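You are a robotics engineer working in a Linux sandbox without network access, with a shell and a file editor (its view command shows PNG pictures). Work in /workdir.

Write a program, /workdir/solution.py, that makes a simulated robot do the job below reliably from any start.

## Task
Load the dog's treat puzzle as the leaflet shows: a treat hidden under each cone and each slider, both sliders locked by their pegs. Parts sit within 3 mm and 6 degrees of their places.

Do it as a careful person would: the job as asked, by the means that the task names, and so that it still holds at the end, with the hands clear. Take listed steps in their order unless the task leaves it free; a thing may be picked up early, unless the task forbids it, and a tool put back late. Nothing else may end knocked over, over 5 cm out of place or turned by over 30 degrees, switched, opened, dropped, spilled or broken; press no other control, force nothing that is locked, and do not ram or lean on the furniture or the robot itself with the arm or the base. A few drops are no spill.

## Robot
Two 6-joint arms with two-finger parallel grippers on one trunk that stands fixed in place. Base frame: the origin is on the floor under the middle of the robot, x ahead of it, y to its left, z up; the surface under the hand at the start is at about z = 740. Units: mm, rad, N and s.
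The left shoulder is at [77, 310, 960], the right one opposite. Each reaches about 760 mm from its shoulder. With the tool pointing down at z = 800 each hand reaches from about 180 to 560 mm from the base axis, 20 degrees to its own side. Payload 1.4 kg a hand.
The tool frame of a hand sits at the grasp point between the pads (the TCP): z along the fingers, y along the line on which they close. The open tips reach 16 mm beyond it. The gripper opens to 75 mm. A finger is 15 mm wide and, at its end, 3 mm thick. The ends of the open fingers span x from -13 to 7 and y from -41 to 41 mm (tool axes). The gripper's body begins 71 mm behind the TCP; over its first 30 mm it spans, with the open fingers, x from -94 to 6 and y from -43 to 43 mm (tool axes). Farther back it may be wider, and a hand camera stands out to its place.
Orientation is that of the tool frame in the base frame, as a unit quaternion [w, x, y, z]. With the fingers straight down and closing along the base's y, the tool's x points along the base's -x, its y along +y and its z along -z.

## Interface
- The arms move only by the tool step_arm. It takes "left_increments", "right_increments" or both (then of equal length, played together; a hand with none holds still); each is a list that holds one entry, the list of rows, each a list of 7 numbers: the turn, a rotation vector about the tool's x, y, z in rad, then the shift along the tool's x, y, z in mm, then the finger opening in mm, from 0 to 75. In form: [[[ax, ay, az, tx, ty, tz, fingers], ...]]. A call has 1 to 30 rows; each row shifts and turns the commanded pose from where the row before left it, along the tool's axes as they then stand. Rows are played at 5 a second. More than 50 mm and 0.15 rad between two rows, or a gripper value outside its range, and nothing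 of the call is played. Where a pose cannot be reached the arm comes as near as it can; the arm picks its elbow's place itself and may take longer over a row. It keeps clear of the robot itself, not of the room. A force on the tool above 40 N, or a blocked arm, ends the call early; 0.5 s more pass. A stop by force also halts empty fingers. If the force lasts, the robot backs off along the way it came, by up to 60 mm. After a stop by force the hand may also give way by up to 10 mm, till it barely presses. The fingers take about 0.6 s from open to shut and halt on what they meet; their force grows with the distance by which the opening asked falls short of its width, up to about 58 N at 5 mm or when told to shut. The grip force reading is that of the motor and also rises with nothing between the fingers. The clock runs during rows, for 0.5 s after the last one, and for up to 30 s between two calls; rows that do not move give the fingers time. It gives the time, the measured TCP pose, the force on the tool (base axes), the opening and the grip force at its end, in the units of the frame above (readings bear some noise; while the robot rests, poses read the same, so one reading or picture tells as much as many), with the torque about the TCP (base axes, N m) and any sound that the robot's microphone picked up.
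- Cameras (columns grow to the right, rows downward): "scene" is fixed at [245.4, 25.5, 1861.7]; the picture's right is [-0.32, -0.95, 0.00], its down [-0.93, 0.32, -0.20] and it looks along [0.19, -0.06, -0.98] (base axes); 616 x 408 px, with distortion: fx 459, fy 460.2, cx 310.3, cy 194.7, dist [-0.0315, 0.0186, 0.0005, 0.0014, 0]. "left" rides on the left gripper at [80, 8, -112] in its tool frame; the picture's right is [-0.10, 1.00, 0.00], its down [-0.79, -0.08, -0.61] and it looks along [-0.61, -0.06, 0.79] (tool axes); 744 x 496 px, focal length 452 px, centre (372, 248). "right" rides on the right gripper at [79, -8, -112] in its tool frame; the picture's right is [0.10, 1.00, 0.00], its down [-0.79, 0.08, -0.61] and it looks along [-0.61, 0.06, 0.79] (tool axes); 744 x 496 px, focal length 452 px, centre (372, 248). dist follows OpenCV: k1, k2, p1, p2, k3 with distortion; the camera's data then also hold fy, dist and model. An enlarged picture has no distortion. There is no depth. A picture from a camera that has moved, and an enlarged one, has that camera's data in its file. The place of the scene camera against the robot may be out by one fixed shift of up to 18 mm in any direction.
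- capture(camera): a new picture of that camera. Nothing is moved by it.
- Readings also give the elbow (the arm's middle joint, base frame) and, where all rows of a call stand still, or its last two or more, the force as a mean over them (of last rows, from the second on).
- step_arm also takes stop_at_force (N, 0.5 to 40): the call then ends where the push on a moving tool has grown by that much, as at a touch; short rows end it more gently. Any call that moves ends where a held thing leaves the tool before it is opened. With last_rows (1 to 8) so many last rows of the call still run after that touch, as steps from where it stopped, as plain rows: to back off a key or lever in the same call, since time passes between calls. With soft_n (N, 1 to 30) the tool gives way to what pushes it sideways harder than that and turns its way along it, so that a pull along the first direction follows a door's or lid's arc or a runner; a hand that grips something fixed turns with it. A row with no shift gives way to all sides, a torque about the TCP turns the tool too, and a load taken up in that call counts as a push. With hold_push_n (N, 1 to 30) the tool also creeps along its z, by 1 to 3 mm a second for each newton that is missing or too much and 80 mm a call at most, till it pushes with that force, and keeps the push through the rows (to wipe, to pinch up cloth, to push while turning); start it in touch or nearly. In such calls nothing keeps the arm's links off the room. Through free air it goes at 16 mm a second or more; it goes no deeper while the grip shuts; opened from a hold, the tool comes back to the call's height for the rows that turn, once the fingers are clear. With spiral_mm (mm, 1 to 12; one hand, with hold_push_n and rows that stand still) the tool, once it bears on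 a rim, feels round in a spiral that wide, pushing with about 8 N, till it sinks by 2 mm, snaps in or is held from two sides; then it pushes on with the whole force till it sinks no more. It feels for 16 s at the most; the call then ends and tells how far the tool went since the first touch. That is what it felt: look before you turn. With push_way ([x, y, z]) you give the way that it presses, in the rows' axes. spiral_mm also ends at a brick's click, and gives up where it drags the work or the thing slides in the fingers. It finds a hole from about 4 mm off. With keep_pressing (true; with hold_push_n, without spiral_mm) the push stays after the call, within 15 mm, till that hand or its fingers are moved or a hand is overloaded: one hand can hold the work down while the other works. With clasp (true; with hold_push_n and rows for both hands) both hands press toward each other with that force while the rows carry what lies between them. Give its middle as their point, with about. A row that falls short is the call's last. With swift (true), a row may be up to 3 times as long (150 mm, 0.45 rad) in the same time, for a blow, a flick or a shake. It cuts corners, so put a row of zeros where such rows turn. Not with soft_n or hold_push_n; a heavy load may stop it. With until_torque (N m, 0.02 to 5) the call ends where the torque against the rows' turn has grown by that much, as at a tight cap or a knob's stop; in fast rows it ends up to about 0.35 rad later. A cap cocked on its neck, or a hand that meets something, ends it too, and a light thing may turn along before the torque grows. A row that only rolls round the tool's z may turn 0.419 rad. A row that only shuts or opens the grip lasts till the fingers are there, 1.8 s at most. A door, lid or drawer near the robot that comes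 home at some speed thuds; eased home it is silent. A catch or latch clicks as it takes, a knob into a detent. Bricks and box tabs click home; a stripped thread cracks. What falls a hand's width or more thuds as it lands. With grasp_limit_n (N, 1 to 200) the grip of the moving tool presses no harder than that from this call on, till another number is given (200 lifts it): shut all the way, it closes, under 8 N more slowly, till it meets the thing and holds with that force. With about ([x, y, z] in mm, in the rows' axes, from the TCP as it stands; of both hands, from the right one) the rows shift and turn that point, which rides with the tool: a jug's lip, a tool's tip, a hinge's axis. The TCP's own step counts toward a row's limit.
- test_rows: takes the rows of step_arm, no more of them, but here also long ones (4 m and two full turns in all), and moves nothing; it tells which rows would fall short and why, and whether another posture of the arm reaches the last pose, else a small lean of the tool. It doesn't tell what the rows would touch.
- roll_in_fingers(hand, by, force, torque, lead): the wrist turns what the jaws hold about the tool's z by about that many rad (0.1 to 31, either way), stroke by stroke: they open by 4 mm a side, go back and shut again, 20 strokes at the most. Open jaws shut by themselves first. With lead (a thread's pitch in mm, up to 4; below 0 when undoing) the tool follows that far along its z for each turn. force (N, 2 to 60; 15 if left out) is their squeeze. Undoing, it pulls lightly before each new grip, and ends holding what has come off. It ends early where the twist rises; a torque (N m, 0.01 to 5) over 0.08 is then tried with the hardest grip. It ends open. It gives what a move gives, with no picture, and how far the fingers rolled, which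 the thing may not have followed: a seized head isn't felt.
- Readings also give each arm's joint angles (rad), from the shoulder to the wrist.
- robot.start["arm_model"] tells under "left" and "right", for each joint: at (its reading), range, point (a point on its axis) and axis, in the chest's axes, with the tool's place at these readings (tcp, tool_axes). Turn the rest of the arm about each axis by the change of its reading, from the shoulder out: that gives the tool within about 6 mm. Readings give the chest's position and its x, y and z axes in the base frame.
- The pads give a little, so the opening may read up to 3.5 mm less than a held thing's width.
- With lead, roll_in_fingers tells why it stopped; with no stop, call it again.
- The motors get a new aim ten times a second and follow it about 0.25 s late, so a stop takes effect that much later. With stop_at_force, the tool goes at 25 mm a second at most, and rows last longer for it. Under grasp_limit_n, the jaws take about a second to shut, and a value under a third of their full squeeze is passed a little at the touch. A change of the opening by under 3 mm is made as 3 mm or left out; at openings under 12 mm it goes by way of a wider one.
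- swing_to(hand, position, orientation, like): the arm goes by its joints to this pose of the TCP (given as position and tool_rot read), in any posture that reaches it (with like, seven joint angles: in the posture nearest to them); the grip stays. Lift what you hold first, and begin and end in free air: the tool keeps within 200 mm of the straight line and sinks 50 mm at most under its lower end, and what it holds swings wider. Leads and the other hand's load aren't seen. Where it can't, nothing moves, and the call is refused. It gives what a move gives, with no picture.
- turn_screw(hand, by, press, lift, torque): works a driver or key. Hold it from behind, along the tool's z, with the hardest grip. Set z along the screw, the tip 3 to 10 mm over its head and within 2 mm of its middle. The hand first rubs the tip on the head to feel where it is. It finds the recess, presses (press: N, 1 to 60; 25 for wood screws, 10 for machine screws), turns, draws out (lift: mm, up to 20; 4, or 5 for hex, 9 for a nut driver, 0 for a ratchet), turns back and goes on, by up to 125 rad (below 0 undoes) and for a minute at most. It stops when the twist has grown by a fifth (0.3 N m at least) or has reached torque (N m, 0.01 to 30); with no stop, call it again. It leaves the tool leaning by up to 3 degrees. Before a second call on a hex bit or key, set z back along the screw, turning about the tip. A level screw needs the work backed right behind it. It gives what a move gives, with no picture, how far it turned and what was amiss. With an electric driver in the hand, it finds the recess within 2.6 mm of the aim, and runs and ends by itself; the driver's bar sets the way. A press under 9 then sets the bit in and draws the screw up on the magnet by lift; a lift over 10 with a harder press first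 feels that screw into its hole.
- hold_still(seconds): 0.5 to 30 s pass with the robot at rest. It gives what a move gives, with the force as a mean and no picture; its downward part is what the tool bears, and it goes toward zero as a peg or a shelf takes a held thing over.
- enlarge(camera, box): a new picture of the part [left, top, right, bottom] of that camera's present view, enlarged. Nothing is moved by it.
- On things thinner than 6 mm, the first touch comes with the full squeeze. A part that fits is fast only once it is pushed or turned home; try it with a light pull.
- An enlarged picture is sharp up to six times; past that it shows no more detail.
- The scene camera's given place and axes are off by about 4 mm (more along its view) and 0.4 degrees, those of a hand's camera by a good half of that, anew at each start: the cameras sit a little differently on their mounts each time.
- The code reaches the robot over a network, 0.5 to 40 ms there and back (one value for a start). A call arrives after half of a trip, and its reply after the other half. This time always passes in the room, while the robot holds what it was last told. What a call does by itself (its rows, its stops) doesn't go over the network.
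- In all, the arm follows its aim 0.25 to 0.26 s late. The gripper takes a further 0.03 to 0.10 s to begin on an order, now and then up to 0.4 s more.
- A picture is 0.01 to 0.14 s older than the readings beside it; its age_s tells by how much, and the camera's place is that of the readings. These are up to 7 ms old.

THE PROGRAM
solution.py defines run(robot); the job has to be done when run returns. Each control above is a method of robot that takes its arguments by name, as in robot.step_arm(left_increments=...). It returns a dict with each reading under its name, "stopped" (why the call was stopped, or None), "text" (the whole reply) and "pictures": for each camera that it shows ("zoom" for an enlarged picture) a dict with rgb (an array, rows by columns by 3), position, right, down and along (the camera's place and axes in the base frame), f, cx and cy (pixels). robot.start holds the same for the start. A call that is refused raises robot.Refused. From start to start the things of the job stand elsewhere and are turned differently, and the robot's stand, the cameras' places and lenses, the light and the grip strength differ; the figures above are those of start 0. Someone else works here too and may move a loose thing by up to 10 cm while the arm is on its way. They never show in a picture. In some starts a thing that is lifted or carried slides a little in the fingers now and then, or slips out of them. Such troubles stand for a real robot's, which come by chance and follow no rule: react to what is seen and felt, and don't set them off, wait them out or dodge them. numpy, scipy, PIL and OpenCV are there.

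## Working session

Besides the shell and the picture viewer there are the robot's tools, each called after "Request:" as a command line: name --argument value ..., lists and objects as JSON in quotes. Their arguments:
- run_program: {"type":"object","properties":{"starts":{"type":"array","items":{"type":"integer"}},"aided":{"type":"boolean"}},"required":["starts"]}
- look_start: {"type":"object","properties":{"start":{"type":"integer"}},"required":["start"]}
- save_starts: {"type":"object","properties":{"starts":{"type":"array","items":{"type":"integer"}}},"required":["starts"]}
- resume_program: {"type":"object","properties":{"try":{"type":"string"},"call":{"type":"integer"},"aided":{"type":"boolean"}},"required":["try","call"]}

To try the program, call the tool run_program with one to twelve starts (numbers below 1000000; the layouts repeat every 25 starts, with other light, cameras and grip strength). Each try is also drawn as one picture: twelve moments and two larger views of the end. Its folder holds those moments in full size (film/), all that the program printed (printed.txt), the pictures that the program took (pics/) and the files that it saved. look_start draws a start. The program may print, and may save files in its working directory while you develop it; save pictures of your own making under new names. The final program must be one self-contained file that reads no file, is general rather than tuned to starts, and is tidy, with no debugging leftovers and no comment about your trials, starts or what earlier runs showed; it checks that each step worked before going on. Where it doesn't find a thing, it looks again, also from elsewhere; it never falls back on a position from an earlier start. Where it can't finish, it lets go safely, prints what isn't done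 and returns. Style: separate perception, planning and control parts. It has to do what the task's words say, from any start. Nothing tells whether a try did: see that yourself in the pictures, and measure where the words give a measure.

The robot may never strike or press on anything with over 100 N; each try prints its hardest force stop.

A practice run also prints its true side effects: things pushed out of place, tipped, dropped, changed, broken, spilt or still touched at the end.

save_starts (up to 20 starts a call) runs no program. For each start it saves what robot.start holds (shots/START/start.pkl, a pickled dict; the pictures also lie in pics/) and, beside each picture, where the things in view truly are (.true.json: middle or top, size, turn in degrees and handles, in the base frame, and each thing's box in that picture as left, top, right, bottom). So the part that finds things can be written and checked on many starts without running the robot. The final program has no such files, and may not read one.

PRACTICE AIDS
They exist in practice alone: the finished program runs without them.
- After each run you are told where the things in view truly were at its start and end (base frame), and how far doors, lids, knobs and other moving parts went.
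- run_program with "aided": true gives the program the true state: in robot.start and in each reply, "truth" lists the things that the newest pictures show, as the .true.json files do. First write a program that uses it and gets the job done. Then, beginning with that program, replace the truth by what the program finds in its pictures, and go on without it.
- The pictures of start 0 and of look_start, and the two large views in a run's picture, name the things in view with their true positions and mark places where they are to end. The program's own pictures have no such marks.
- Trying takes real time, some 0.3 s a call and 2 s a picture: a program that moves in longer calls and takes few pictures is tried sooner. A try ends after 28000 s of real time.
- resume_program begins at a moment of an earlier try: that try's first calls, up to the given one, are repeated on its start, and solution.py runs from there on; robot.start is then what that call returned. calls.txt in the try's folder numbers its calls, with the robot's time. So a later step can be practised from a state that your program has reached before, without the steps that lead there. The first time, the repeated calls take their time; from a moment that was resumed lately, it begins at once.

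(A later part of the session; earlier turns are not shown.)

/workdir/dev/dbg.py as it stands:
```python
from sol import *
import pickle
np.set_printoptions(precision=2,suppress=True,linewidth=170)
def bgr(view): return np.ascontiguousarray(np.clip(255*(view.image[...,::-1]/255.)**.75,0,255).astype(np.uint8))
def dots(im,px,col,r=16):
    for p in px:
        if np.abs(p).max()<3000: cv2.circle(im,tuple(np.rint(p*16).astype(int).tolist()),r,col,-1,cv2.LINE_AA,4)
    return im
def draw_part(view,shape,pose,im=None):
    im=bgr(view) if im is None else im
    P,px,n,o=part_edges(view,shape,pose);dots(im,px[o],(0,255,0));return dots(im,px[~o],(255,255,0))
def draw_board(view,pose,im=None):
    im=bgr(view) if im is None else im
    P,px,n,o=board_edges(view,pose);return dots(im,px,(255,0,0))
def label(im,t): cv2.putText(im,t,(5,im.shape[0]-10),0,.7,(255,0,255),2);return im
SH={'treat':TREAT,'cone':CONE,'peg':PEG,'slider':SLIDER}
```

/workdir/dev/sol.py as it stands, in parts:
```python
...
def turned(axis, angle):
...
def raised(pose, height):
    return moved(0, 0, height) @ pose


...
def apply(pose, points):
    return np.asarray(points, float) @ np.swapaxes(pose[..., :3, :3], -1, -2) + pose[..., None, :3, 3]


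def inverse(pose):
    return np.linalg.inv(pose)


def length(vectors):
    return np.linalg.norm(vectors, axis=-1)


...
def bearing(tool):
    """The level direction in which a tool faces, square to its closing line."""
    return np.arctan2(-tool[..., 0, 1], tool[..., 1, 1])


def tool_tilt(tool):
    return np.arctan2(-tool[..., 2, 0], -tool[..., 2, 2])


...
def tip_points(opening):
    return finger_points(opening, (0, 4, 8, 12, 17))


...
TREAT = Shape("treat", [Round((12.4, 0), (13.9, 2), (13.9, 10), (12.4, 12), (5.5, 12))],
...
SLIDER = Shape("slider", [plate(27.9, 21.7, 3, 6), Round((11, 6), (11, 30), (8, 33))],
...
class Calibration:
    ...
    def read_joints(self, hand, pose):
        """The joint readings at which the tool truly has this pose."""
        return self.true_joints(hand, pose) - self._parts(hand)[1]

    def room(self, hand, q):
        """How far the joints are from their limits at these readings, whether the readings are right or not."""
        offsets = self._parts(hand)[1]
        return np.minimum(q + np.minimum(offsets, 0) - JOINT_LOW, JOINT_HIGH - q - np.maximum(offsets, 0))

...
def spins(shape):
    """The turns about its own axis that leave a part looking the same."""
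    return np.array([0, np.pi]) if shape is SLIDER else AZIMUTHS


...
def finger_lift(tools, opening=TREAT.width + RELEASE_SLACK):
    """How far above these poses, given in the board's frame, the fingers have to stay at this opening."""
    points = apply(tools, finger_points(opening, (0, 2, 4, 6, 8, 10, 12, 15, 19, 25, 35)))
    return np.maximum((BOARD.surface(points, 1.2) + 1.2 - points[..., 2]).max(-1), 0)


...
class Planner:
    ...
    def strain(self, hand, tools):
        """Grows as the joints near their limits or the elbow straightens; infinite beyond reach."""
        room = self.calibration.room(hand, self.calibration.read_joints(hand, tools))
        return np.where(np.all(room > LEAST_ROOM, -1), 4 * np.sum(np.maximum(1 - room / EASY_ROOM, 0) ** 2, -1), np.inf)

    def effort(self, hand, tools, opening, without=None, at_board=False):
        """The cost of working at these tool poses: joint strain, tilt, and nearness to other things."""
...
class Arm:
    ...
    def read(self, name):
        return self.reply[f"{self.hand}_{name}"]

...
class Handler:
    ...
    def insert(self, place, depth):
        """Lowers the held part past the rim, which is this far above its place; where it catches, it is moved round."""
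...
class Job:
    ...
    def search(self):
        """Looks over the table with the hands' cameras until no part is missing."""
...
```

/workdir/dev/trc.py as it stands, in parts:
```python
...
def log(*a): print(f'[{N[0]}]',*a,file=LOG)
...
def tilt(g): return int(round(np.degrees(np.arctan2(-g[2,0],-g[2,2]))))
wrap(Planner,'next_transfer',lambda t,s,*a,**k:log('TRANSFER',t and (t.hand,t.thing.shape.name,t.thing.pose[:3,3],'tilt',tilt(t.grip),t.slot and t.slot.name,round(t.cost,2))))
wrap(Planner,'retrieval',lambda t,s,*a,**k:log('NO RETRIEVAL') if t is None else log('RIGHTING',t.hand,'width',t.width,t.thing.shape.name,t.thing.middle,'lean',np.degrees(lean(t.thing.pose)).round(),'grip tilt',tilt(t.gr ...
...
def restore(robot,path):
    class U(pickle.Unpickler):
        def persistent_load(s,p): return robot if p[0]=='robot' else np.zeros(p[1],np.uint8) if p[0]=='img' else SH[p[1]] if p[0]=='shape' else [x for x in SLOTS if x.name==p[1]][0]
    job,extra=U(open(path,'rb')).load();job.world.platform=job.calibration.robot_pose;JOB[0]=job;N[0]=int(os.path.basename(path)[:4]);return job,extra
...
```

View /tmp/m.png

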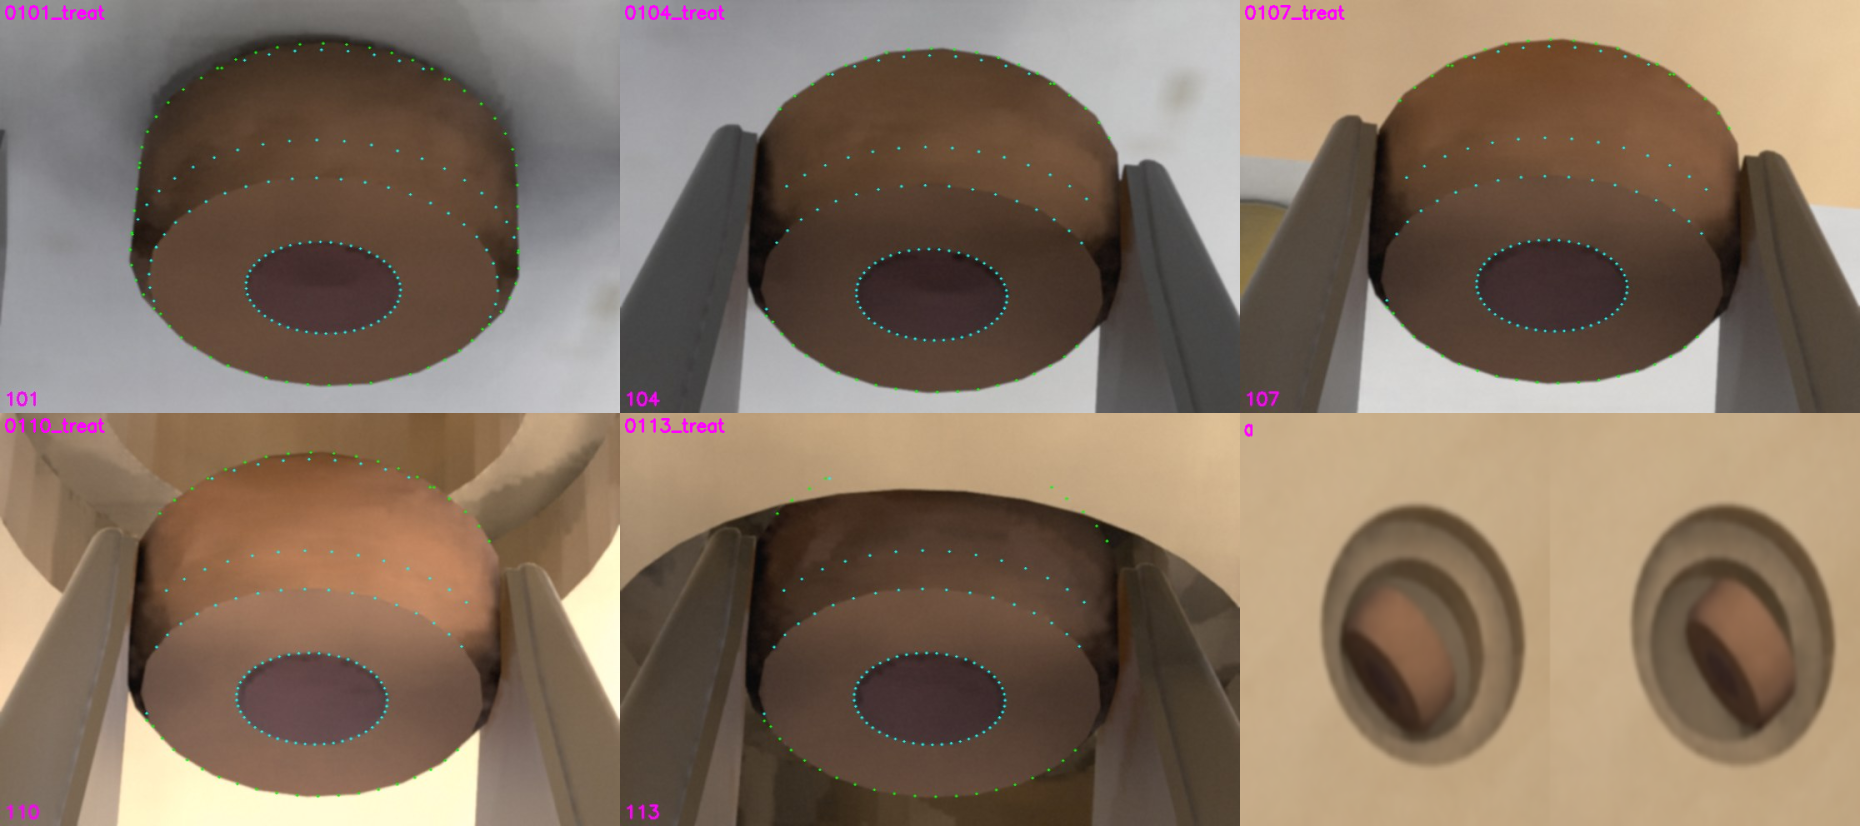

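```bash
cd /workdir/dev; cat > /tmp/j3.py <<'E'
import sys,os,re; sys.path.insert(0,'/workdir/dev');os.chdir('/tmp')
from trc import *
import glob
rows=[]
for d in sorted(glob.glob('/workdir/runs/'+sys.argv[1]+'_*')):
    L=open(d+'/log.txt').read().split('\n')
    for f in sorted(glob.glob(d+'/state/*_placed.pkl')):
        job,(h,slot)=restore(None,f)
        if slot.shape is not TREAT: continue
        n=int(os.path.basename(f)[:4]);i=max(k for k,l in enumerate(L) if l.startswith(f'[{n}]   step'))
        held=[l for l in L[:i] if ' held ' in l][-1];nums=[np.array(x.split(),float) for x in re.findall(r'\[([-\d. e]+)\]',held)[1:]]
        steps=[l for l in L[:i+1] if ' step ' in l][-3:]
        W=[float(re.search(r'w=(\S+)',l).group(1)) for l in steps];T=[float(re.search(r't=(\S+)',l).group(1)) for l in steps]
        lag=[np.array(re.search(r'lag \[([^\]]+)\]',l).group(1).split(),float) for l in steps]
        nxt=[l for l in L[i:] if 'seated scene treat' in l][:5]
        P=[np.array(re.search(r'cov \S+ \[([^\]]+)\]',l).group(1).split(),float) for l in nxt]
        P=[p for p in P if length((p-slot.home[:3,3])[:2])<6]
        if not P: continue
        tool=inverse(h.board)@h.arm.reading;b=bearing(tool);R=turned(Z,b)[:2,:2]
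        jump=(P[0]-nums[2])[:2]@R
        tip=nums[2][2]+min((np.array([x,0,16])-nums[0])@nums[1] for x in (5.5,-6.5))
        rows.append((int(d[-2:]),*jump,nums[2][2],tip,np.degrees(tool_tilt(tool)),W[1],T[1]-T[0],*(lag[1]-lag[0]),'slider' in slot.name,length(jump)))
o=np.array(rows,float);np.set_printoptions(linewidth=200,threshold=99999,precision=1,suppress=True)
print('start fwd side | z tip tilt w dt | dlag | slider jump');print(o[np.argsort(o[:,-1])])
E
python3 /tmp/j3.py 033; grep " tips " /workdir/runs/033_*/log.txt | sed 's/.*start//; s/log.txt//' | tr '\n' ';'
```

```text
start fwd side | z tip tilt w dt | dlag | slider jump
[[ 50.    0.1  -0.   19.8  23.4  34.   32.6   2.    1.3   0.8   0.4   0.    0.1]
 [ 54.   -0.1  -0.1  19.5  23.3  29.2  32.5   2.    0.2  -0.8   0.2   0.    0.1]
 [ 61.    0.   -0.1  18.6  23.3  20.8  32.5   2.    1.5   0.5   0.3   0.    0.1]
 [ 60.    0.1   0.1  23.2  26.   54.8  33.2   2.    1.4  -0.    3.2   1.    0.2]
 [ 57.    0.1  -0.2  19.4  23.7  24.6  32.5   2.   -0.7  -2.   -0.2   0.    0.2]
 [ 52.   -0.1   0.2  20.2  24.2  18.2  33.2   2.   -0.9  -0.1  -0.5   0.    0.2]
 [ 58.   -0.2  -0.1  14.2  22.6  34.1  32.6   2.    1.1   0.    1.    1.    0.2]
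 [ 54.    0.2  -0.   20.2  24.    9.9  33.2   1.    0.7  -0.2  -0.1   0.    0.2]
 [ 58.   -0.2   0.1  20.   23.7  17.5  33.4   2.    0.9   0.3  -0.2   0.    0.2]
 [ 60.   -0.2   0.   19.   22.8  25.8  33.5   2.    1.1   0.9   1.3   0.    0.2]
 [ 61.    0.2   0.1  20.1  23.7  10.4  32.8   2.    0.5   0.1   0.1   1.    0.2]
 [ 51.    0.2  -0.2  18.   23.2  21.9  33.6   2.    1.1  -0.2   1.1   0.    0.3]
 [ 51.    0.    0.3  18.   22.7  15.7  32.9   2.    0.3   0.7   2.    1.    0.3]
 [ 59.   -0.2   0.2  16.6  24.6  24.6  33.2   2.   -0.1   0.2  -0.6   1.    0.3]
 [ 53.   -0.   -0.3  22.4  25.7  14.6  32.7   2.   -0.8   0.3  -1.7   0.    0.3]
 [ 61.    0.2  -0.3  19.6  23.9  23.3  33.1   2.    0.7  -0.6  -0.7   0.    0.4]
 [ 50.    0.1   0.3  19.7  23.7  30.7  32.8   1.   -0.8   2.3   0.2   1.    0.4]
 [ 60.    0.3  -0.2  18.5  22.7  34.1  32.5   2.    1.9  -1.6   1.6   0.    0.4]
 [ 61.    0.3  -0.2  22.7  25.1   5.7  33.5   2.   -0.    0.1  -0.7   0.    0.4]
 [ 54.    0.3   0.2  17.5  22.   13.3  32.8   2.    1.9  -0.3   2.4   1.    0.4]
 [ 54.    0.4   0.1  18.8  23.3   9.3  32.5   2.    1.8   0.5   0.6   1.    0.4]
 [ 54.   -0.4  -0.1  19.   22.9  25.1  29.2   2.    0.2   0.6   0.1   0.    0.4]
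 [ 56.   -0.3  -0.4  20.1  25.2  15.2  33.5   1.   -0.   -1.1  -1.6   0.    0.5]
 [ 59.   -0.4   0.4  18.1  23.   30.9  32.8   2.    1.7   0.9   1.    0.    0.6]
 [ 58.   -0.6  -0.1  19.6  24.    7.7  32.6   4.    0.1   0.5  -0.6   0.    0.6]
 [ 50.    0.    0.6  20.1  23.6  15.   32.6   1.    0.7   0.5  -0.    0.    0.6]
 [ 57.    0.1  -0.6  20.6  23.5  10.4  32.8   2.    2.   -0.1   0.4   1.    0.6]
 [ 50.   -0.6   0.3  19.8  24.3  10.8  32.6   2.    0.7  -0.3  -1.1   1.    0.6]
 [ 56.   -0.   -0.7  26.1  30.4 -20.8  32.9   1.    2.3   0.4  -0.1   1.    0.7]
 [ 60.   -0.7   0.1  18.8  23.6  20.5  32.5   2.    0.6  -0.6   0.1   0.    0.7]
 [ 51.    0.7  -0.4  19.2  22.4  17.1  32.5   2.    0.6  -1.1   2.4   1.    0.8]
 [ 52.    0.8   0.2  19.5  22.9  19.4  32.8   2.    1.4  -0.7   0.1   1.    0.8]
 [ 55.   -0.7   0.4  17.9  22.5  19.1  28.9   7.   -0.2  -0.2  -0.    0.    0.8]
 [ 56.    0.5  -0.7  18.   23.1  14.6  32.6   2.    0.9  -1.3   1.    0.    0.8]
 [ 58.   -0.3   0.8  22.7  27.2  28.1  32.9   2.   -0.8   2.3   0.2   1.    0.8]
 [ 56.    0.8  -0.   20.3  23.7  11.5  32.8   2.    0.5  -0.1   0.1   0.    0.8]
 [ 52.   -0.1   0.9  25.   27.9  -4.8  32.8   2.   -0.2  -0.1  -0.8   0.    0.9]
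 [ 55.   -0.3   1.2  21.3  24.5  12.1  32.8   2.   -0.4  -0.4   0.6   0.    1.3]
 [ 53.    0.8  -1.   19.5  22.   15.9  33.4   4.    2.2   1.5   2.    0.    1.3]
 [ 52.   -1.3   0.2  19.6  24.1  13.   32.8   2.   -0.1  -0.3  -0.3   1.    1.3]
 [ 55.   -0.5  -1.3  20.1  23.7  18.8  33.1   5.   -0.5  -2.1   0.3   0.    1.3]
 [ 53.    1.3   0.3  19.6  22.3  24.4  29.    7.    0.5  -0.7   0.7   0.    1.4]
 [ 57.    0.4   1.3  22.6  25.4  10.6  33.3   1.    0.5  -1.   -0.1   0.    1.4]
 [ 56.    1.2   0.9  18.8  23.3   9.9  33.    2.    1.6   1.3   0.8   1.    1.5]
 [ 52.   -0.4   1.4  22.3  25.4  12.7  32.4   2.    0.6  -0.7  -0.5   0.    1.5]
 [ 59.    1.4   0.7  19.8  23.   21.9  32.8   2.    0.7  -1.7   0.7   1.    1.5]
 [ 58.    1.6  -0.   20.   24.2  13.9  32.5   2.    0.7   0.6  -0.6   0.    1.6]
 [ 59.   -1.7  -0.1  20.8  23.9  10.9  33.6   2.    0.1   0.5  -0.    0.    1.7]
 [ 57.    1.7   0.5  23.6  25.8  10.9  32.8   2.    0.    0.5  -0.6   1.    1.8]
 [ 51.   -0.6   1.8  22.3  26.1   9.7  33.6   2.    0.1   0.   -1.    0.    1.9]
 [ 55.    0.3  -1.9  20.   23.6   5.9  32.8   2.    2.1   1.6   0.4   1.    1.9]
 [ 53.   -0.   -1.9  18.4  23.7  20.1  33.4   2.   -0.1  -0.5   0.3   1.    1.9]
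 [ 55.   -1.8  -0.9  21.5  24.8  11.1  32.8   2.    0.6  -0.3  -0.8   1.    2. ]
 [ 50.    2.2  -0.   20.6  23.5  13.8  33.4   2.    0.6  -0.1   0.5   0.    2.2]
 [ 61.    2.9   0.5  21.8  23.7  19.4  32.9   2.   -0.   -0.4  -0.3   1.    3. ]
 [ 59.    3.    1.   21.5  24.2  15.9  32.8   1.   -0.3   0.   -0.5   0.    3.2]
 [ 53.   -2.8   1.6  20.4  23.2  32.9  32.9   2.   -1.    1.    1.3   1.    3.2]
 [ 60.   -0.7   3.1  21.6  25.1  40.6  32.9   1.   -0.4   0.6   0.7   1.    3.2]
 [ 57.    2.   -2.7  21.   23.4  21.4  32.5   2.    0.3   0.7   0.3   0.    3.4]
 [ 51.    3.5  -0.2  22.5  25.9  11.2  32.5   2.    0.2  -0.2  -0.7   0.    3.5]]
50/:[9]  tips [ 0.42 -2.8   2.26];50/:[28]  tips [-2.91 -1.81  4.6 ];51/:[9]  tips [-2.33 -1.41  3.06];51/:[27]  tips [ 1.56 -3.07 -0.02];52/:[9]  tips [-1.3   0.63  2.68];52/:[27]  tips [-0.06  1.53  1.82];53/:[9]  tips [ 3.24  0.58 -1.33];53/:[27]  tips [ 1.27 -0.04  1.32];54/:[9]  tips [0.34 1.82 2.44];54/:[27]  tips [-4.43 -0.52  0.66];55/:[9]  tips [-3.29 -0.06  3.24];55/:[28]  tips [2.94 1.3  1.83];56/:[9]  tips [ 0.37 -1.11  2.08];56/:[27]  tips [0.26 0.28 0.16];57/:[9]  tips [-3.18 -0.72  5.72];57/:[27]  tips [-0.43  3.58 -0.19];58/:[9]  tips [-2.76  1.06  2.91];58/:[27]  tips [ 1.35 -1.62  1.51];59/:[9]  tips [-0.77 -1.56  0.52];59/:[27]  tips [ 2.32 -2.22  2.34];60/:[9]  tips [ 0.38 -0.83  4.13];60/:[27]  tips [-2.33  1.1  -0.33];61/:[9]  tips [-0.62  1.84 -1.04];61/:[27]  tips [-5.19  1.82  4.83];
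```

```bash
cd /workdir/dev; cat > /tmp/s3.py <<'E'
import sys,os; sys.path.insert(0,'/workdir/dev');os.chdir('/tmp')
from trc import *
import glob,re
for s in (50,53,54):
    L=open(f'/workdir/runs/033_start{s}/log.txt').read()
    n=int(re.search(r'\[(\d+)\] SETBACK the slider cannot',L).group(1))
    print([l[:140] for l in L[:L.index(f'[{n}] SETBACK')].split('\n') if 'TRANSFER' in l][-1])
    job,(h,slot)=restore(None,f'/workdir/runs/033_start{s}/state/{n:04d}_place.pkl');p=job.planner
    grips=turned(Z,spins(SLIDER))@inverse(h.held.pose);B=job.world.board
    print(' tip h',apply(grips[0],tip_points(32))[:,2].min().round(1),'lift',finger_lift(slot.home@grips,32),'eff',[p.effort(h.hand,B@pl@grips,32,None,True) for pl in (slot.entry,slot.home)])
    for pl in (slot.entry,slot.home):
        t=B@pl@grips;print(p.calibration.room(h.hand,p.calibration.read_joints(h.hand,t)).round(2),p.strain(h.hand,raised(t,35)))
E
python3 /tmp/s3.py; cd /workdir/runs; for s in 50 51; do grep -B6 "SETBACK the treat is not where" 033_start$s/log.txt | cut -c1-200; done; grep -B8 "SETBACK the slider is not where" 033_start56/log.txt | cut -c1-200
```

```text
[213] TRANSFER ('right', 'slider', array([ 698.78, -280.13,  740.  ]), 'tilt', 45, 'slider 1', np.float64(1.38))
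 tip h 11.5 lift [0.73 0.73] eff [array([0.18,  inf]), array([0.4, inf])]
[[ 2.26  0.98  1.    1.41  1.35  1.89]
 [ 2.2   0.46 -0.   -0.63  1.41 -0.96]] [ 0. inf]
[[ 2.24  1.26  1.2   1.37  1.37  1.91]
 [ 2.18  0.47 -0.   -0.64  1.43 -0.98]] [ 0. inf]
[350] TRANSFER ('right', 'slider', array([ 673.86, -323.74,  740.  ]), 'tilt', 35, 'slider 2', np.float64(0.43))
 tip h 10.4 lift [1.78 1.78] eff [array([ inf, 0.08]), array([ inf, 0.39])]
[[ 2.11  0.5  -0.01 -0.48  1.48 -1.03]
 [ 2.13  1.01  0.95  1.19  1.48  1.98]] [inf  0.]
[[ 2.04  0.51 -0.01 -0.49  1.51 -1.09]
 [ 2.04  1.27  1.29  1.44  1.52  2.05]] [inf  0.]
[235] TRANSFER ('right', 'slider', array([ 693.05, -451.98,  740.  ]), 'tilt', 45, 'slider 1', np.float64(1.72))
 tip h 11.4 lift [0.85 0.85] eff [array([ inf, 0.17]), array([ inf, 0.41])]
[[ 2.44  0.48  0.   -0.6   1.3  -0.88]
 [ 2.32  1.1   1.22  1.47  1.19  1.73]] [inf  0.]
[[ 2.42  0.48  0.   -0.6   1.29 -0.86]
 [ 2.27  1.35  1.06  1.38  1.16  1.68]] [inf  0.]
[74] PICK
[76]   step l n=4 t=127  F=[-0.9  0.5  0.4] w=48.0 g=0.1 lag [-1.22 -0.65  0.44] q [-8. 45. 79. 51. 15. 75.]
[77]  slide [-4.15  0.66 -1.41] 0.93
[78]  fit treat 145/166 [ 0.42 -0.03  0.   -0.36  0.17  0.28] at [505.71 233.62 738.87]
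[79]   step l n=9 t=130  F=[-1.8 -0.5  0.5] w=48.0 g=0.0 lag [-0.72 -1.13  0.8 ] q [-9. 48. 83. 45. 15. 74.]
[80]  fit treat 4/167 [-0.    0.    0.    0.07  0.05 -0.24] at [505.79 233.66 738.63]
[80] SETBACK the treat is not where it should be
[389] SURVEY board [ 455.21 -125.55] -16.8 [('t', 389, -366), ('t', 428, 108), ('t', 478, -318), ('s', 593, 127), ('s', 711, -353), ('p', 568, 210), ('p', 678, -281), ('c', 505, 292), ('c', 513, 78), 
[389]   TRUTH board [450.0, -116.0, 756.0] -17.0 treat [ 98.7 -49.3  14. ] t0; treat [-48.4  49.   14. ] t0
[389] TRANSFER ('left', 'treat', array([428.23, 108.38, 740.  ]), 'tilt', 20, 'treat under cone 1', np.float64(0.78))
[389] PICK
[390]   step l n=29 t=613  F=[-0.6  1.   0.5] w=47.6 g=0.1 lag [ 0.16 -1.06 -0.46] q [-24.  29. 107.  27.  15.  44.]
[391]  slide [23.35 -5.65 19.04] 0.0
[391] SETBACK the treat is not where it should be
[314]  seated scene treat 169/176 score 170 cov 1.00 [ -0.59 -50.52   8.3 ] -0.0
[314]  seated scene treat 175/176 score 172 cov 1.00 [ 95.42 -49.69   8.3 ] 0.0
[314] SURVEY board [ 447.1 -159. ] 155.3 [('s', 275, 65), ('p', 515, -366), ('p', 624, 227), ('c', 614, -476), ('c', 479, 69), ('c', 473, 179)] placed t[ 0. -2.] t[-0.6 -0.5] t[0.4 0.3] t[-0.1 -0.2] t
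[314]   TRUTH board [434.0, -164.0, 756.0] 155.0 treat [  0.4 -50.6  14. ] t0; treat [47.4 49.7 14. ] t0; treat [ 95.7 -49.1  14. ] t0; treat [-94.4 -50.7  14. ] t0; treat [-47.5  47.4  14. ] t0; slid
[314] TRANSFER ('right', 'slider', array([274.87,  64.67, 740.  ]), 'tilt', 5, 'slider 2', np.float64(0.1))
[314] PICK
[316]   step r n=16 t=497  F=[-0.3 -0.9 -0.7] w=42.5 g=0.0 lag [0.11 1.61 1.03] q [ 62.  42.  82.  50.   1. -11.]
[317]  slide [-24.97 -10.08 -15.1 ] 0.31
[317] SETBACK the slider is not where it should be
```

```bash
cd /workdir/dev; wc -l src/*.py; cat src/00_head.py src/10_geometry.py src/20_models.py
```

```text
    33 src/00_head.py
   101 src/10_geometry.py
   315 src/20_models.py
   401 src/30_perception.py
   166 src/32_scene.py
    63 src/35_calibration.py
   469 src/40_planning.py
   128 src/50_arm.py
   337 src/60_skills.py
   194 src/70_job.py
  2207 total
"""Loads the treat puzzle in the leaflet's order: treats, sliders, pegs, cones.

The file has five parts: geometry, models, perception, planning and control.
Lengths are in mm, angles in rad, and poses are 4 x 4 matrices.
"""
import copy
import itertools
from collections import Counter
from contextlib import suppress
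from dataclasses import dataclass
from functools import partial

import cv2
import numpy as np
from scipy.optimize import least_squares, linear_sum_assignment
from scipy.spatial import ConvexHull
from scipy.spatial.transform import Rotation

TABLE = 740.0
TABLE_NEAR, TABLE_FAR, TABLE_HALF_WIDTH = 130.0, 840.0, 590.0
SIDE = {"left": 1, "right": -1}
X, Y, Z = 0, 1, 2
UP = np.array([0.0, 0.0, 1.0])


class Setback(Exception):
    """A step did not go as planned; the scene has to be looked at again."""


class Slip(Setback):
    """The held part has shifted in the fingers, and its new pose is known."""


# ---------------------------------------------------------------- geometry

def turned(axis, angle):
    angle = np.asarray(angle, float)
    i, j = (axis + 1) % 3, (axis + 2) % 3
    pose = np.zeros(angle.shape + (4, 4))
    pose[..., axis, axis] = pose[..., 3, 3] = 1
    pose[..., i, i] = pose[..., j, j] = np.cos(angle)
    pose[..., j, i], pose[..., i, j] = np.sin(angle), -np.sin(angle)
    return pose


def moved(x, y, z):
    shift = np.stack(np.broadcast_arrays(x, y, z), -1)
    pose = np.tile(np.eye(4), shift.shape[:-1] + (1, 1))
    pose[..., :3, 3] = shift
    return pose


def raised(pose, height):
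    return moved(0, 0, height) @ pose


def nudged(pose, change):
    """The pose turned about its own origin and shifted, both in world axes."""
    result = pose.copy()
    result[:3, :3] = Rotation.from_rotvec(change[:3]).as_matrix() @ pose[:3, :3]
    result[:3, 3] += change[3:]
    return result


def change_between(start, goal):
    turn = Rotation.from_matrix(goal[:3, :3] @ start[:3, :3].T).as_rotvec()
    return np.concatenate([turn, goal[:3, 3] - start[:3, 3]])


def straight(start, goal, count=12):
    change = change_between(start, goal)
    return np.array([nudged(start, change * share) for share in np.linspace(0, 1, count)])


def apply(pose, points):
    return np.asarray(points, float) @ np.swapaxes(pose[..., :3, :3], -1, -2) + pose[..., None, :3, 3]


def inverse(pose):
    return np.linalg.inv(pose)


def length(vectors):
    return np.linalg.norm(vectors, axis=-1)


def unit(vectors):
    return vectors / (length(vectors)[..., None] + 1e-12)


def wrapped(angle, period=2 * np.pi):
    return (angle + period / 2) % period - period / 2


def heading(pose):
    return np.arctan2(pose[..., 1, 0] - pose[..., 0, 1], pose[..., 0, 0] + pose[..., 1, 1])


def bearing(tool):
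    """The level direction in which a tool faces, square to its closing line."""
    return np.arctan2(-tool[..., 0, 1], tool[..., 1, 1])


def tool_tilt(tool):
    return np.arctan2(-tool[..., 2, 0], -tool[..., 2, 2])


def lean(pose):
    return np.arccos(np.clip(pose[..., 2, 2], -1, 1))


def on_table(x, y, yaw):
    return moved(x, y, TABLE) @ turned(Z, yaw)


def pointing(yaw, tilt):
    """Tool orientation with a level closing line and the fingers tilted from straight down towards yaw."""
    return turned(Z, yaw) @ turned(Y, np.pi - np.asarray(tilt))


def circle(radius, height, count):
    angle = np.arange(count) * 2 * np.pi / count
    return np.stack([radius * np.cos(angle), radius * np.sin(angle), np.full(count, height)], 1)


def along(start, end, spacing):
    count = max(1, round(length(np.subtract(end, start)) / spacing))
    return np.asarray(start) + np.outer((np.arange(count) + 0.5) / count, np.subtract(end, start))


def grid(*axes):
    return np.array(list(itertools.product(*axes)), float)


# ---------------------------------------------------------------- models: the robot

UPPER_ARM, FOREARM, ELBOW_KINK = 264.0, np.hypot(60, 245), np.arctan2(60, 245)
JOINT_LOW = np.array([-2.5, -1.5, ELBOW_KINK, -1.53, -1.53, -2.06])
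JOINT_HIGH = np.array([2.5, 2.0, 3.0, 1.53, 1.53, 2.06])
TIP = 16.0
WIDE_OPEN = 75.0
CAMERA = moved(80, 0, -112) @ turned(Y, -0.657)


def shoulder(hand):
    return np.array([60.0, 300.0 * SIDE[hand], 960.0])


def link_poses(hand, q):
    """Poses of the shoulder, the elbow, the wrist and the tool."""
    q = np.moveaxis(q, -1, 0)
    upper = moved(*shoulder(hand)) @ turned(Z, q[0]) @ moved(20, 0, 0) @ turned(Y, q[1])
    elbow = upper @ moved(0, 0, UPPER_ARM) @ turned(Y, q[2])
    wrist = elbow @ moved(-60, 0, 245) @ turned(Y, q[3])
    tool = wrist @ moved(0, 0, 74) @ turned(X, q[4]) @ turned(Z, q[5]) @ moved(44, 0, 166.3)
    return upper, elbow, wrist, tool


def tool_pose(hand, q):
    return link_poses(hand, q)[-1]


def joint_angles(hand, tool):
    """Inverse kinematics; a pose beyond reach comes out with a straight elbow."""
    wrist = (tool @ moved(-44, 0, -166.3))[..., :3, 3] - shoulder(hand)
    swing = np.arctan2(wrist[..., 1], wrist[..., 0])
    rest = turned(Z, -swing) @ tool
    pitch = np.arctan2(rest[..., 0, 2], rest[..., 2, 2]) % (2 * np.pi)
    out = length(wrist[..., :2]) - 20 - 74 * np.sin(pitch)
    up = wrist[..., 2] - 74 * np.cos(pitch)
    bend = np.arccos(np.clip((out ** 2 + up ** 2 - UPPER_ARM ** 2 - FOREARM ** 2) / (2 * UPPER_ARM * FOREARM), -1, 1))
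    lift = np.arctan2(out, up) - np.arctan2(FOREARM * np.sin(bend), UPPER_ARM + FOREARM * np.cos(bend))
    elbow = bend + ELBOW_KINK
    return np.stack([swing, lift, elbow, pitch - lift - elbow, -np.arcsin(np.clip(rest[..., 1, 2], -1, 1)),
                     np.arctan2(rest[..., 1, 0], rest[..., 1, 1])], -1)


def finger_corners(opening, side, depth):
    """Corners of one finger's cross-section at this depth behind its tip, in the tool frame."""
    thickness = np.interp(depth, (0, 16, 71), (3, 5, 22))
    return grid([-6.5 - 0.9 * depth, 5.5 + 0.03 * depth], side * (opening / 2 + np.array([0, thickness])), [TIP - depth])


def finger_points(opening, depths):
    sections = [finger_corners(opening, side, depth) for side in (1, -1) for depth in depths]
    return np.vstack(sections + [(section[:2] + section[2:]) / 2 for section in sections])


def body_points(hand, opening):
    """Points on the fingers' roots, the gripper's body and the camera, in the tool frame."""
    body = grid([-94, -45, 8], [-45, -15, 15, 45], [-58, -100])
    camera = grid([0], np.array([-11, 11]) + 8 * SIDE[hand], [0])
    outline = [(101.5, 0, -123), (89, 0, -107), (73, 0, -120), (50, 0, -116), (25, 0, -116)]
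    motor = grid([-75, -13], [-25, 25], [-140, -190, -240])
    return np.vstack([finger_points(opening, (27, 40, 55, 71)), body, motor] + [camera + spot for spot in outline])


def in_sight(points):
    """Which of these points, given in the tool frame, the hand's camera sees past the open fingers."""
    up, side, ahead = np.moveaxis(apply(inverse(CAMERA), points), -1, 0)
    past_fingers = (up > 0.12 * ahead) | (np.abs(side) < 0.2 * ahead) & (up > -0.3 * ahead)
    return (np.abs(side) < 0.75 * ahead) & (up < 0.5 * ahead) & past_fingers


def arm_pieces(hand, q):
    """Convex pieces that hold the whole arm, with a margin."""
    upper, elbow, wrist, tool = link_poses(hand, q)
    ball = 62 * unit(grid(*[(-1, 0, 1)] * 3))
    joints = [upper[:3, 3], elbow[:3, 3], apply(elbow, [(-60, 0, 0)])[0], wrist[:3, 3], apply(tool, [(-44, 0, -150)])[0]]
    gripper = apply(tool, np.vstack([body_points(hand, WIDE_OPEN), tip_points(WIDE_OPEN)]))
    return [np.vstack([a + ball, b + ball]) for a, b in zip(joints, joints[1:])] + [np.vstack(gripper[:, None] + ball / 5)]


def between_fingers(pose):
    """A part's pose in the tool frame once the pads have closed on it: its axis lies midway between them."""
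    axis = pose[:3, 2]
    centred = nudged(pose, [*np.cross(axis, axis * (1, 0, 1)), 0, 0, 0])
    centred[1, 3] = 0
    return centred


def tip_points(opening):
    return finger_points(opening, (0, 4, 8, 12, 17))


# ---------------------------------------------------------------- models: the puzzle

class Round:
    """A solid of revolution, given by its (radius, height) profile from the bottom up."""

    def __init__(self, *profile):
        self.radius, self.height = np.array(profile, float).T
        self.steps = [(a, b) for a, b in zip(profile, profile[1:]) if b[1] > a[1]]
        self.pieces = [np.vstack([circle(*a, 24), circle(*b, 24)]) for a, b in self.steps]

    def distance(self, points):
        """Roughly how far the points lie outside; below zero inside."""
        out, up = length(points[..., :2]), points[..., 2]
        return np.min([np.maximum(out - np.interp(up, (z0, z1), (r0, r1)), np.maximum(z0 - up, up - z1))
                       for (r0, z0), (r1, z1) in self.steps], 0)

    def edges(self, eye):
        rings = [circle(r, z, 48) for r, z in zip(self.radius, self.height)]
        points, ways = rings, [np.cross(UP, ring) for ring in rings]
        for (r0, z0), (r1, z1) in self.steps:
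            cosine = (r0 + (r1 - r0) / (z1 - z0) * (eye[2] - z0)) / (length(eye[:2]) + 1e-9)
            if abs(cosine) < 1 and z1 - z0 > 3:
                for angle in np.arctan2(eye[1], eye[0]) + np.array([-1, 1]) * np.arccos(cosine):
                    start, end = apply(turned(Z, angle), [(r0, 0, z0), (r1, 0, z1)])
                    points.append(along(start, end, 2))
                    ways.append(np.tile(end - start, (len(points[-1]), 1)))
        return np.vstack(points), unit(np.vstack(ways))


class Block:
    """A convex solid, given by its corners and by the pairs of points between which its edges run."""

    def __init__(self, corners, lines=(), spacing=2.0):
        self.pieces = [np.asarray(corners, float)]
        self.faces = np.unique(ConvexHull(corners).equations.round(5), axis=0)
        samples = [(point, end - start) for start, end in lines for point in along(start, end, spacing)]
        self.points, self.ways = np.reshape(samples, (-1, 2, 3)).swapaxes(0, 1)

    def distance(self, points):
        return np.max(points @ self.faces[:, :3].T + self.faces[:, 3], -1)

    def edges(self, eye):
        return self.points, unit(self.ways)


def plate(half_length, half_width, clip, thickness):
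    outline = [(half_length, half_width - clip), (half_length - clip, half_width)]
    outline += [(-x, y) for x, y in outline[::-1]]
    outline += [(x, -y) for x, y in outline[::-1]]
    layers = [np.array([(x, y, z) for x, y in outline]) for z in (0, thickness)]
    return Block(np.vstack(layers), [line for layer in layers for line in zip(layer, np.roll(layer, 1, 0))])


class Shape:
    """A part made of solids, with its origin in the middle of its foot.

    Each of its `holds` is a width and how far above the foot the fingertips have to stay; the first is the usual one.
    Let go at a lean of up to `safe_lean` it falls back on its foot; `fallen` lists how it can lie otherwise.
    """

    def __init__(self, name, solids, holds, safe_lean, fallen):
        self.name, self.solids, self.holds = name, solids, holds
        self.width, self.tip_height = holds[0]
        self.safe_lean, self.fallen = safe_lean, np.array(fallen)
        self.pieces = [piece for solid in solids for piece in solid.pieces]
        self.corners = np.vstack(self.pieces)
        self.height = self.corners[:, 2].max()
        self.radius = length(self.corners[:, :2]).max()
        self.middle = moved(0, 0, self.height / 2)

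    def grounded(self, poses, level=0.0):
        """These poses moved up or down until the part touches the level."""
        return raised(poses, level - apply(poses, self.corners)[..., 2].min(-1))

    def toppled(self, leans, count):
        """Poses on the level z = 0 with each of these leans, turned to so many headings."""
        headings = turned(Z, np.arange(count) * 2 * np.pi / count)
        return self.grounded((headings[:, None] @ leans).reshape(-1, 4, 4) @ inverse(self.middle))

    def distance(self, points):
        return np.min([solid.distance(points) for solid in self.solids], 0)

    def edges(self, eye):
        """Points and directions of the edges that show from the eye."""
        points, ways = (np.vstack(column) for column in zip(*(solid.edges(eye) for solid in self.solids)))
        rays = points[:, None] + unit(eye - points)[:, None] * np.geomspace(0.5, 60, 16)[:, None]
        shown = self.distance(rays).min(1) > -0.02
        return points[shown], ways[shown]


TREAT = Shape("treat", [Round((12.4, 0), (13.9, 2), (13.9, 10), (12.4, 12), (5.5, 12))],
              holds=[(28, 4.0)], safe_lean=0.8, fallen=[turned(Y, np.pi / 2)])
SLIDER = Shape("slider", [plate(27.9, 21.7, 3, 6), Round((11, 6), (11, 30), (8, 33))],
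               holds=[(22, 14.5), (56, -1.0), (43.5, -1.0)], safe_lean=0.75, fallen=[turned(Y, 2.184), turned(X, 1.99)])
PEG = Shape("peg", [Round((9, 0), (11, 2), (11, 30), (13.95, 33), (13.95, 47), (10, 51))],
            holds=[(28, 30.0)], safe_lean=0.09, fallen=[turned(Y, 1.476)])
CONE = Shape("cone", [Round((22, 0), (23.9, 2), (23.9, 16), (13, 28), (13, 44), (9, 48))],
             holds=[(26, 29.5), (48, 4.0)], safe_lean=0.55, fallen=[turned(Y, 1.942), turned(Y, np.pi / 2)])
SHAPES = (TREAT, SLIDER, PEG, CONE)


def squeeze(shape, opening):
    """The stretch, in the tool frame, of a part that is held at this opening: only treats give."""
    return np.diag([1, np.interp(opening, (23.5, 27.7), (0.907, 1)) if shape is TREAT else 1, 1, 1])


@dataclass(eq=False)
class Thing:
    shape: Shape
    pose: np.ndarray

    @property
    def middle(self):
        return (self.pose @ self.shape.middle)[:3, 3]

    @property
    def upright(self):
        return lean(self.pose) < 0.1

    @property
    def on_board(self):
        return apply(self.pose, self.shape.corners)[:, 2].min() > TABLE + 6


class Board:
    """The puzzle board: x runs along its channels, and z = 0 is its underside."""
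    HALF_LENGTH, HALF_WIDTH, TOP, LIP, SEAT, FLOOR = 160.0, 100.0, 33.0, 29.0, 22.0, 8.3
    CHANNEL_Y, CHANNEL_END, LIP_END, ENTRY_HALF, LIP_HALF = 50.0, 19.8, 100.1, 22.68, 17.62
    WELL_X, WELL_RADIUS, PEG_X, PEG_RADIUS = 48.0, 17.25, 90.0, 11.34
    POCKET_X, POCKET_Y, POCKET_RADIUS = 95.0, -50.0, 24.25

    def __init__(self):
        self.outline = np.array([(x * self.HALF_LENGTH, y * self.HALF_WIDTH, self.TOP)
                                 for x, y in ((1, 1), (-1, 1), (-1, -1), (1, -1))])
        self.block = Block(np.vstack([self.outline, self.outline * (1, 1, 0)]))
        groups = list(self._lines()) + list(self._rims())
        self.points, self.outward = (np.vstack([group[i] for group in groups]) for i in (0, 1))
        self.outer = np.concatenate([np.full(len(group[0]), group[2]) for group in groups])

    def _lines(self):
        top, middle, end = self.TOP, self.CHANNEL_Y, self.HALF_LENGTH
        entry, lip = self.ENTRY_HALF, self.LIP_HALF
        lines = [((end, -99, top), (end, middle - entry - 1, top), (1, 0), True),
                 ((end, middle + entry + 1, top), (end, 99, top), (1, 0), True),
                 ((end, middle - entry + 2, self.SEAT), (end, middle + entry - 2, self.SEAT), (1, 0), True),
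                 ((self.CHANNEL_END, middle - lip + 1, top), (self.CHANNEL_END, middle + lip - 1, top), (1, 0), False)]
        for s in (1, -1):
            lines += [((0, s * self.HALF_WIDTH, top), (end - 1, s * self.HALF_WIDTH, top), (0, s), True),
                      ((self.LIP_END + 1, middle + s * entry, top), (end - 1, middle + s * entry, top), (0, -s), False),
                      ((self.CHANNEL_END + 1, middle + s * lip, top), (self.LIP_END - 1, middle + s * lip, top),
                       (0, -s), False),
                      ((self.LIP_END, middle + s * (lip + 1), top), (self.LIP_END, middle + s * (entry - 1), top),
                       (1, 0), False)]
        for (start, stop, outward, outer), mirror in itertools.product(lines, ([1, 1, 1], [-1, 1, 1])):
            points = along(start, stop, 5 if outer else 3.5)
            yield points * mirror, np.tile((*outward, 0.0), (len(points), 1)) * mirror, outer

    def _rims(self):
        rims = [(s * self.POCKET_X, self.POCKET_Y, z, r) for s in (-1, 0, 1)
                for z, r in ((self.TOP, self.POCKET_RADIUS), (self.SEAT, self.WELL_RADIUS))]
        rims += [(s * x, self.CHANNEL_Y, self.SEAT, r) for s in (-1, 1)
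                 for x, r in ((self.WELL_X, self.WELL_RADIUS), (self.PEG_X, self.PEG_RADIUS))]
        for x, y, z, radius in rims:
            rim = circle(radius, 0, round(1.8 * radius))
            yield rim + (x, y, z), -unit(rim), False

    def surface(self, points, margin=0.0):
        """Height of the board under these points, with its walls moved out by the margin."""
        x, y = np.abs(points[..., 0]), points[..., 1]
        across = np.abs(y - self.CHANNEL_Y)
        pocket = np.hypot(np.minimum(x, np.abs(x - self.POCKET_X)), y - self.POCKET_Y) + margin
        channel = (x > self.CHANNEL_END + margin) & (
            across + margin < np.where(x > self.LIP_END + margin, self.ENTRY_HALF, self.LIP_HALF))
        hole = ((pocket < self.WELL_RADIUS) | (np.hypot(x - self.WELL_X, across) + margin < self.WELL_RADIUS)
                | (np.hypot(x - self.PEG_X, across) + margin < self.PEG_RADIUS))
        beside = (x > self.HALF_LENGTH + margin) | (np.abs(y) > self.HALF_WIDTH + margin)
        return np.select([beside, hole, channel | (pocket < self.POCKET_RADIUS)], [0, self.FLOOR, self.SEAT], self.TOP)

    def shown(self, points, eye):
        """Which of these points the board itself does not hide from the eye."""
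        points = points + 0.6 * UP
        reach = np.clip((self.TOP - points[:, 2]) / np.maximum(eye[2] - points[:, 2], 1e-3), 0, 1)
        rays = points[:, None] + (eye - points)[:, None] * np.outer(reach, np.linspace(0, 1, 12))[..., None]
        return np.all(self.surface(rays) <= np.maximum(rays[..., 2], 0), 1)


BOARD = Board()
PLATFORM = Block(grid([-150, 172], [-438, 438], [800, 860]))
RAILING = Block(grid([-400, 1200], [-1200, -TABLE_HALF_WIDTH - 5], [-100, 900]))
LEAFLET = Block([(x, y, z) for x, z in ((-2, 0), (136, 272), (195, 0)) for y in (-212, 212)])
LEAFLET_MARKS = {"cone": [(-87, 42), (-127, 42), (-167, 42), (63, 74), (30, 65), (-3, 57), (112, 124)],
                 "slider": [(-107, 85), (-148, 85)], "wood": [(-107, 60), (-147, 60), (-70, 30), (-185, 30)]}
LEAFLET_LEAN = np.radians(26.8)


@dataclass(eq=False)
class Slot:
    """A part's place on the board: where it is lowered past the rim, and where it ends."""
    name: str
    shape: Shape
    entry: np.ndarray
    home: np.ndarray
    rim: float
    cover: "Slot" = None


def puzzle_slots():
    def drop_in(name, shape, x, y, floor, rim, cover=None):
        return Slot(name, shape, moved(x, y, floor), moved(x, y, floor), rim, cover)

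    b, slots = BOARD, []
    for number, s in enumerate((-1, 1), 1):
        slider = Slot(f"slider {number}", SLIDER, *(moved(s * x, b.CHANNEL_Y, b.SEAT) for x in (134, b.WELL_X)), b.TOP)
        slots += [drop_in(f"treat under {slider.name}", TREAT, s * b.WELL_X, b.CHANNEL_Y, b.FLOOR, b.TOP, slider),
                  slider, drop_in(f"peg behind {slider.name}", PEG, s * b.PEG_X, b.CHANNEL_Y, b.FLOOR, b.SEAT)]
    for number, s in enumerate((-1, 0, 1), 1):
        cone = drop_in(f"cone {number}", CONE, s * b.POCKET_X, b.POCKET_Y, b.SEAT, b.TOP)
        slots += [drop_in(f"treat under {cone.name}", TREAT, s * b.POCKET_X, b.POCKET_Y, b.FLOOR, b.TOP, cone), cone]
    return slots


SLOTS = puzzle_slots()
```

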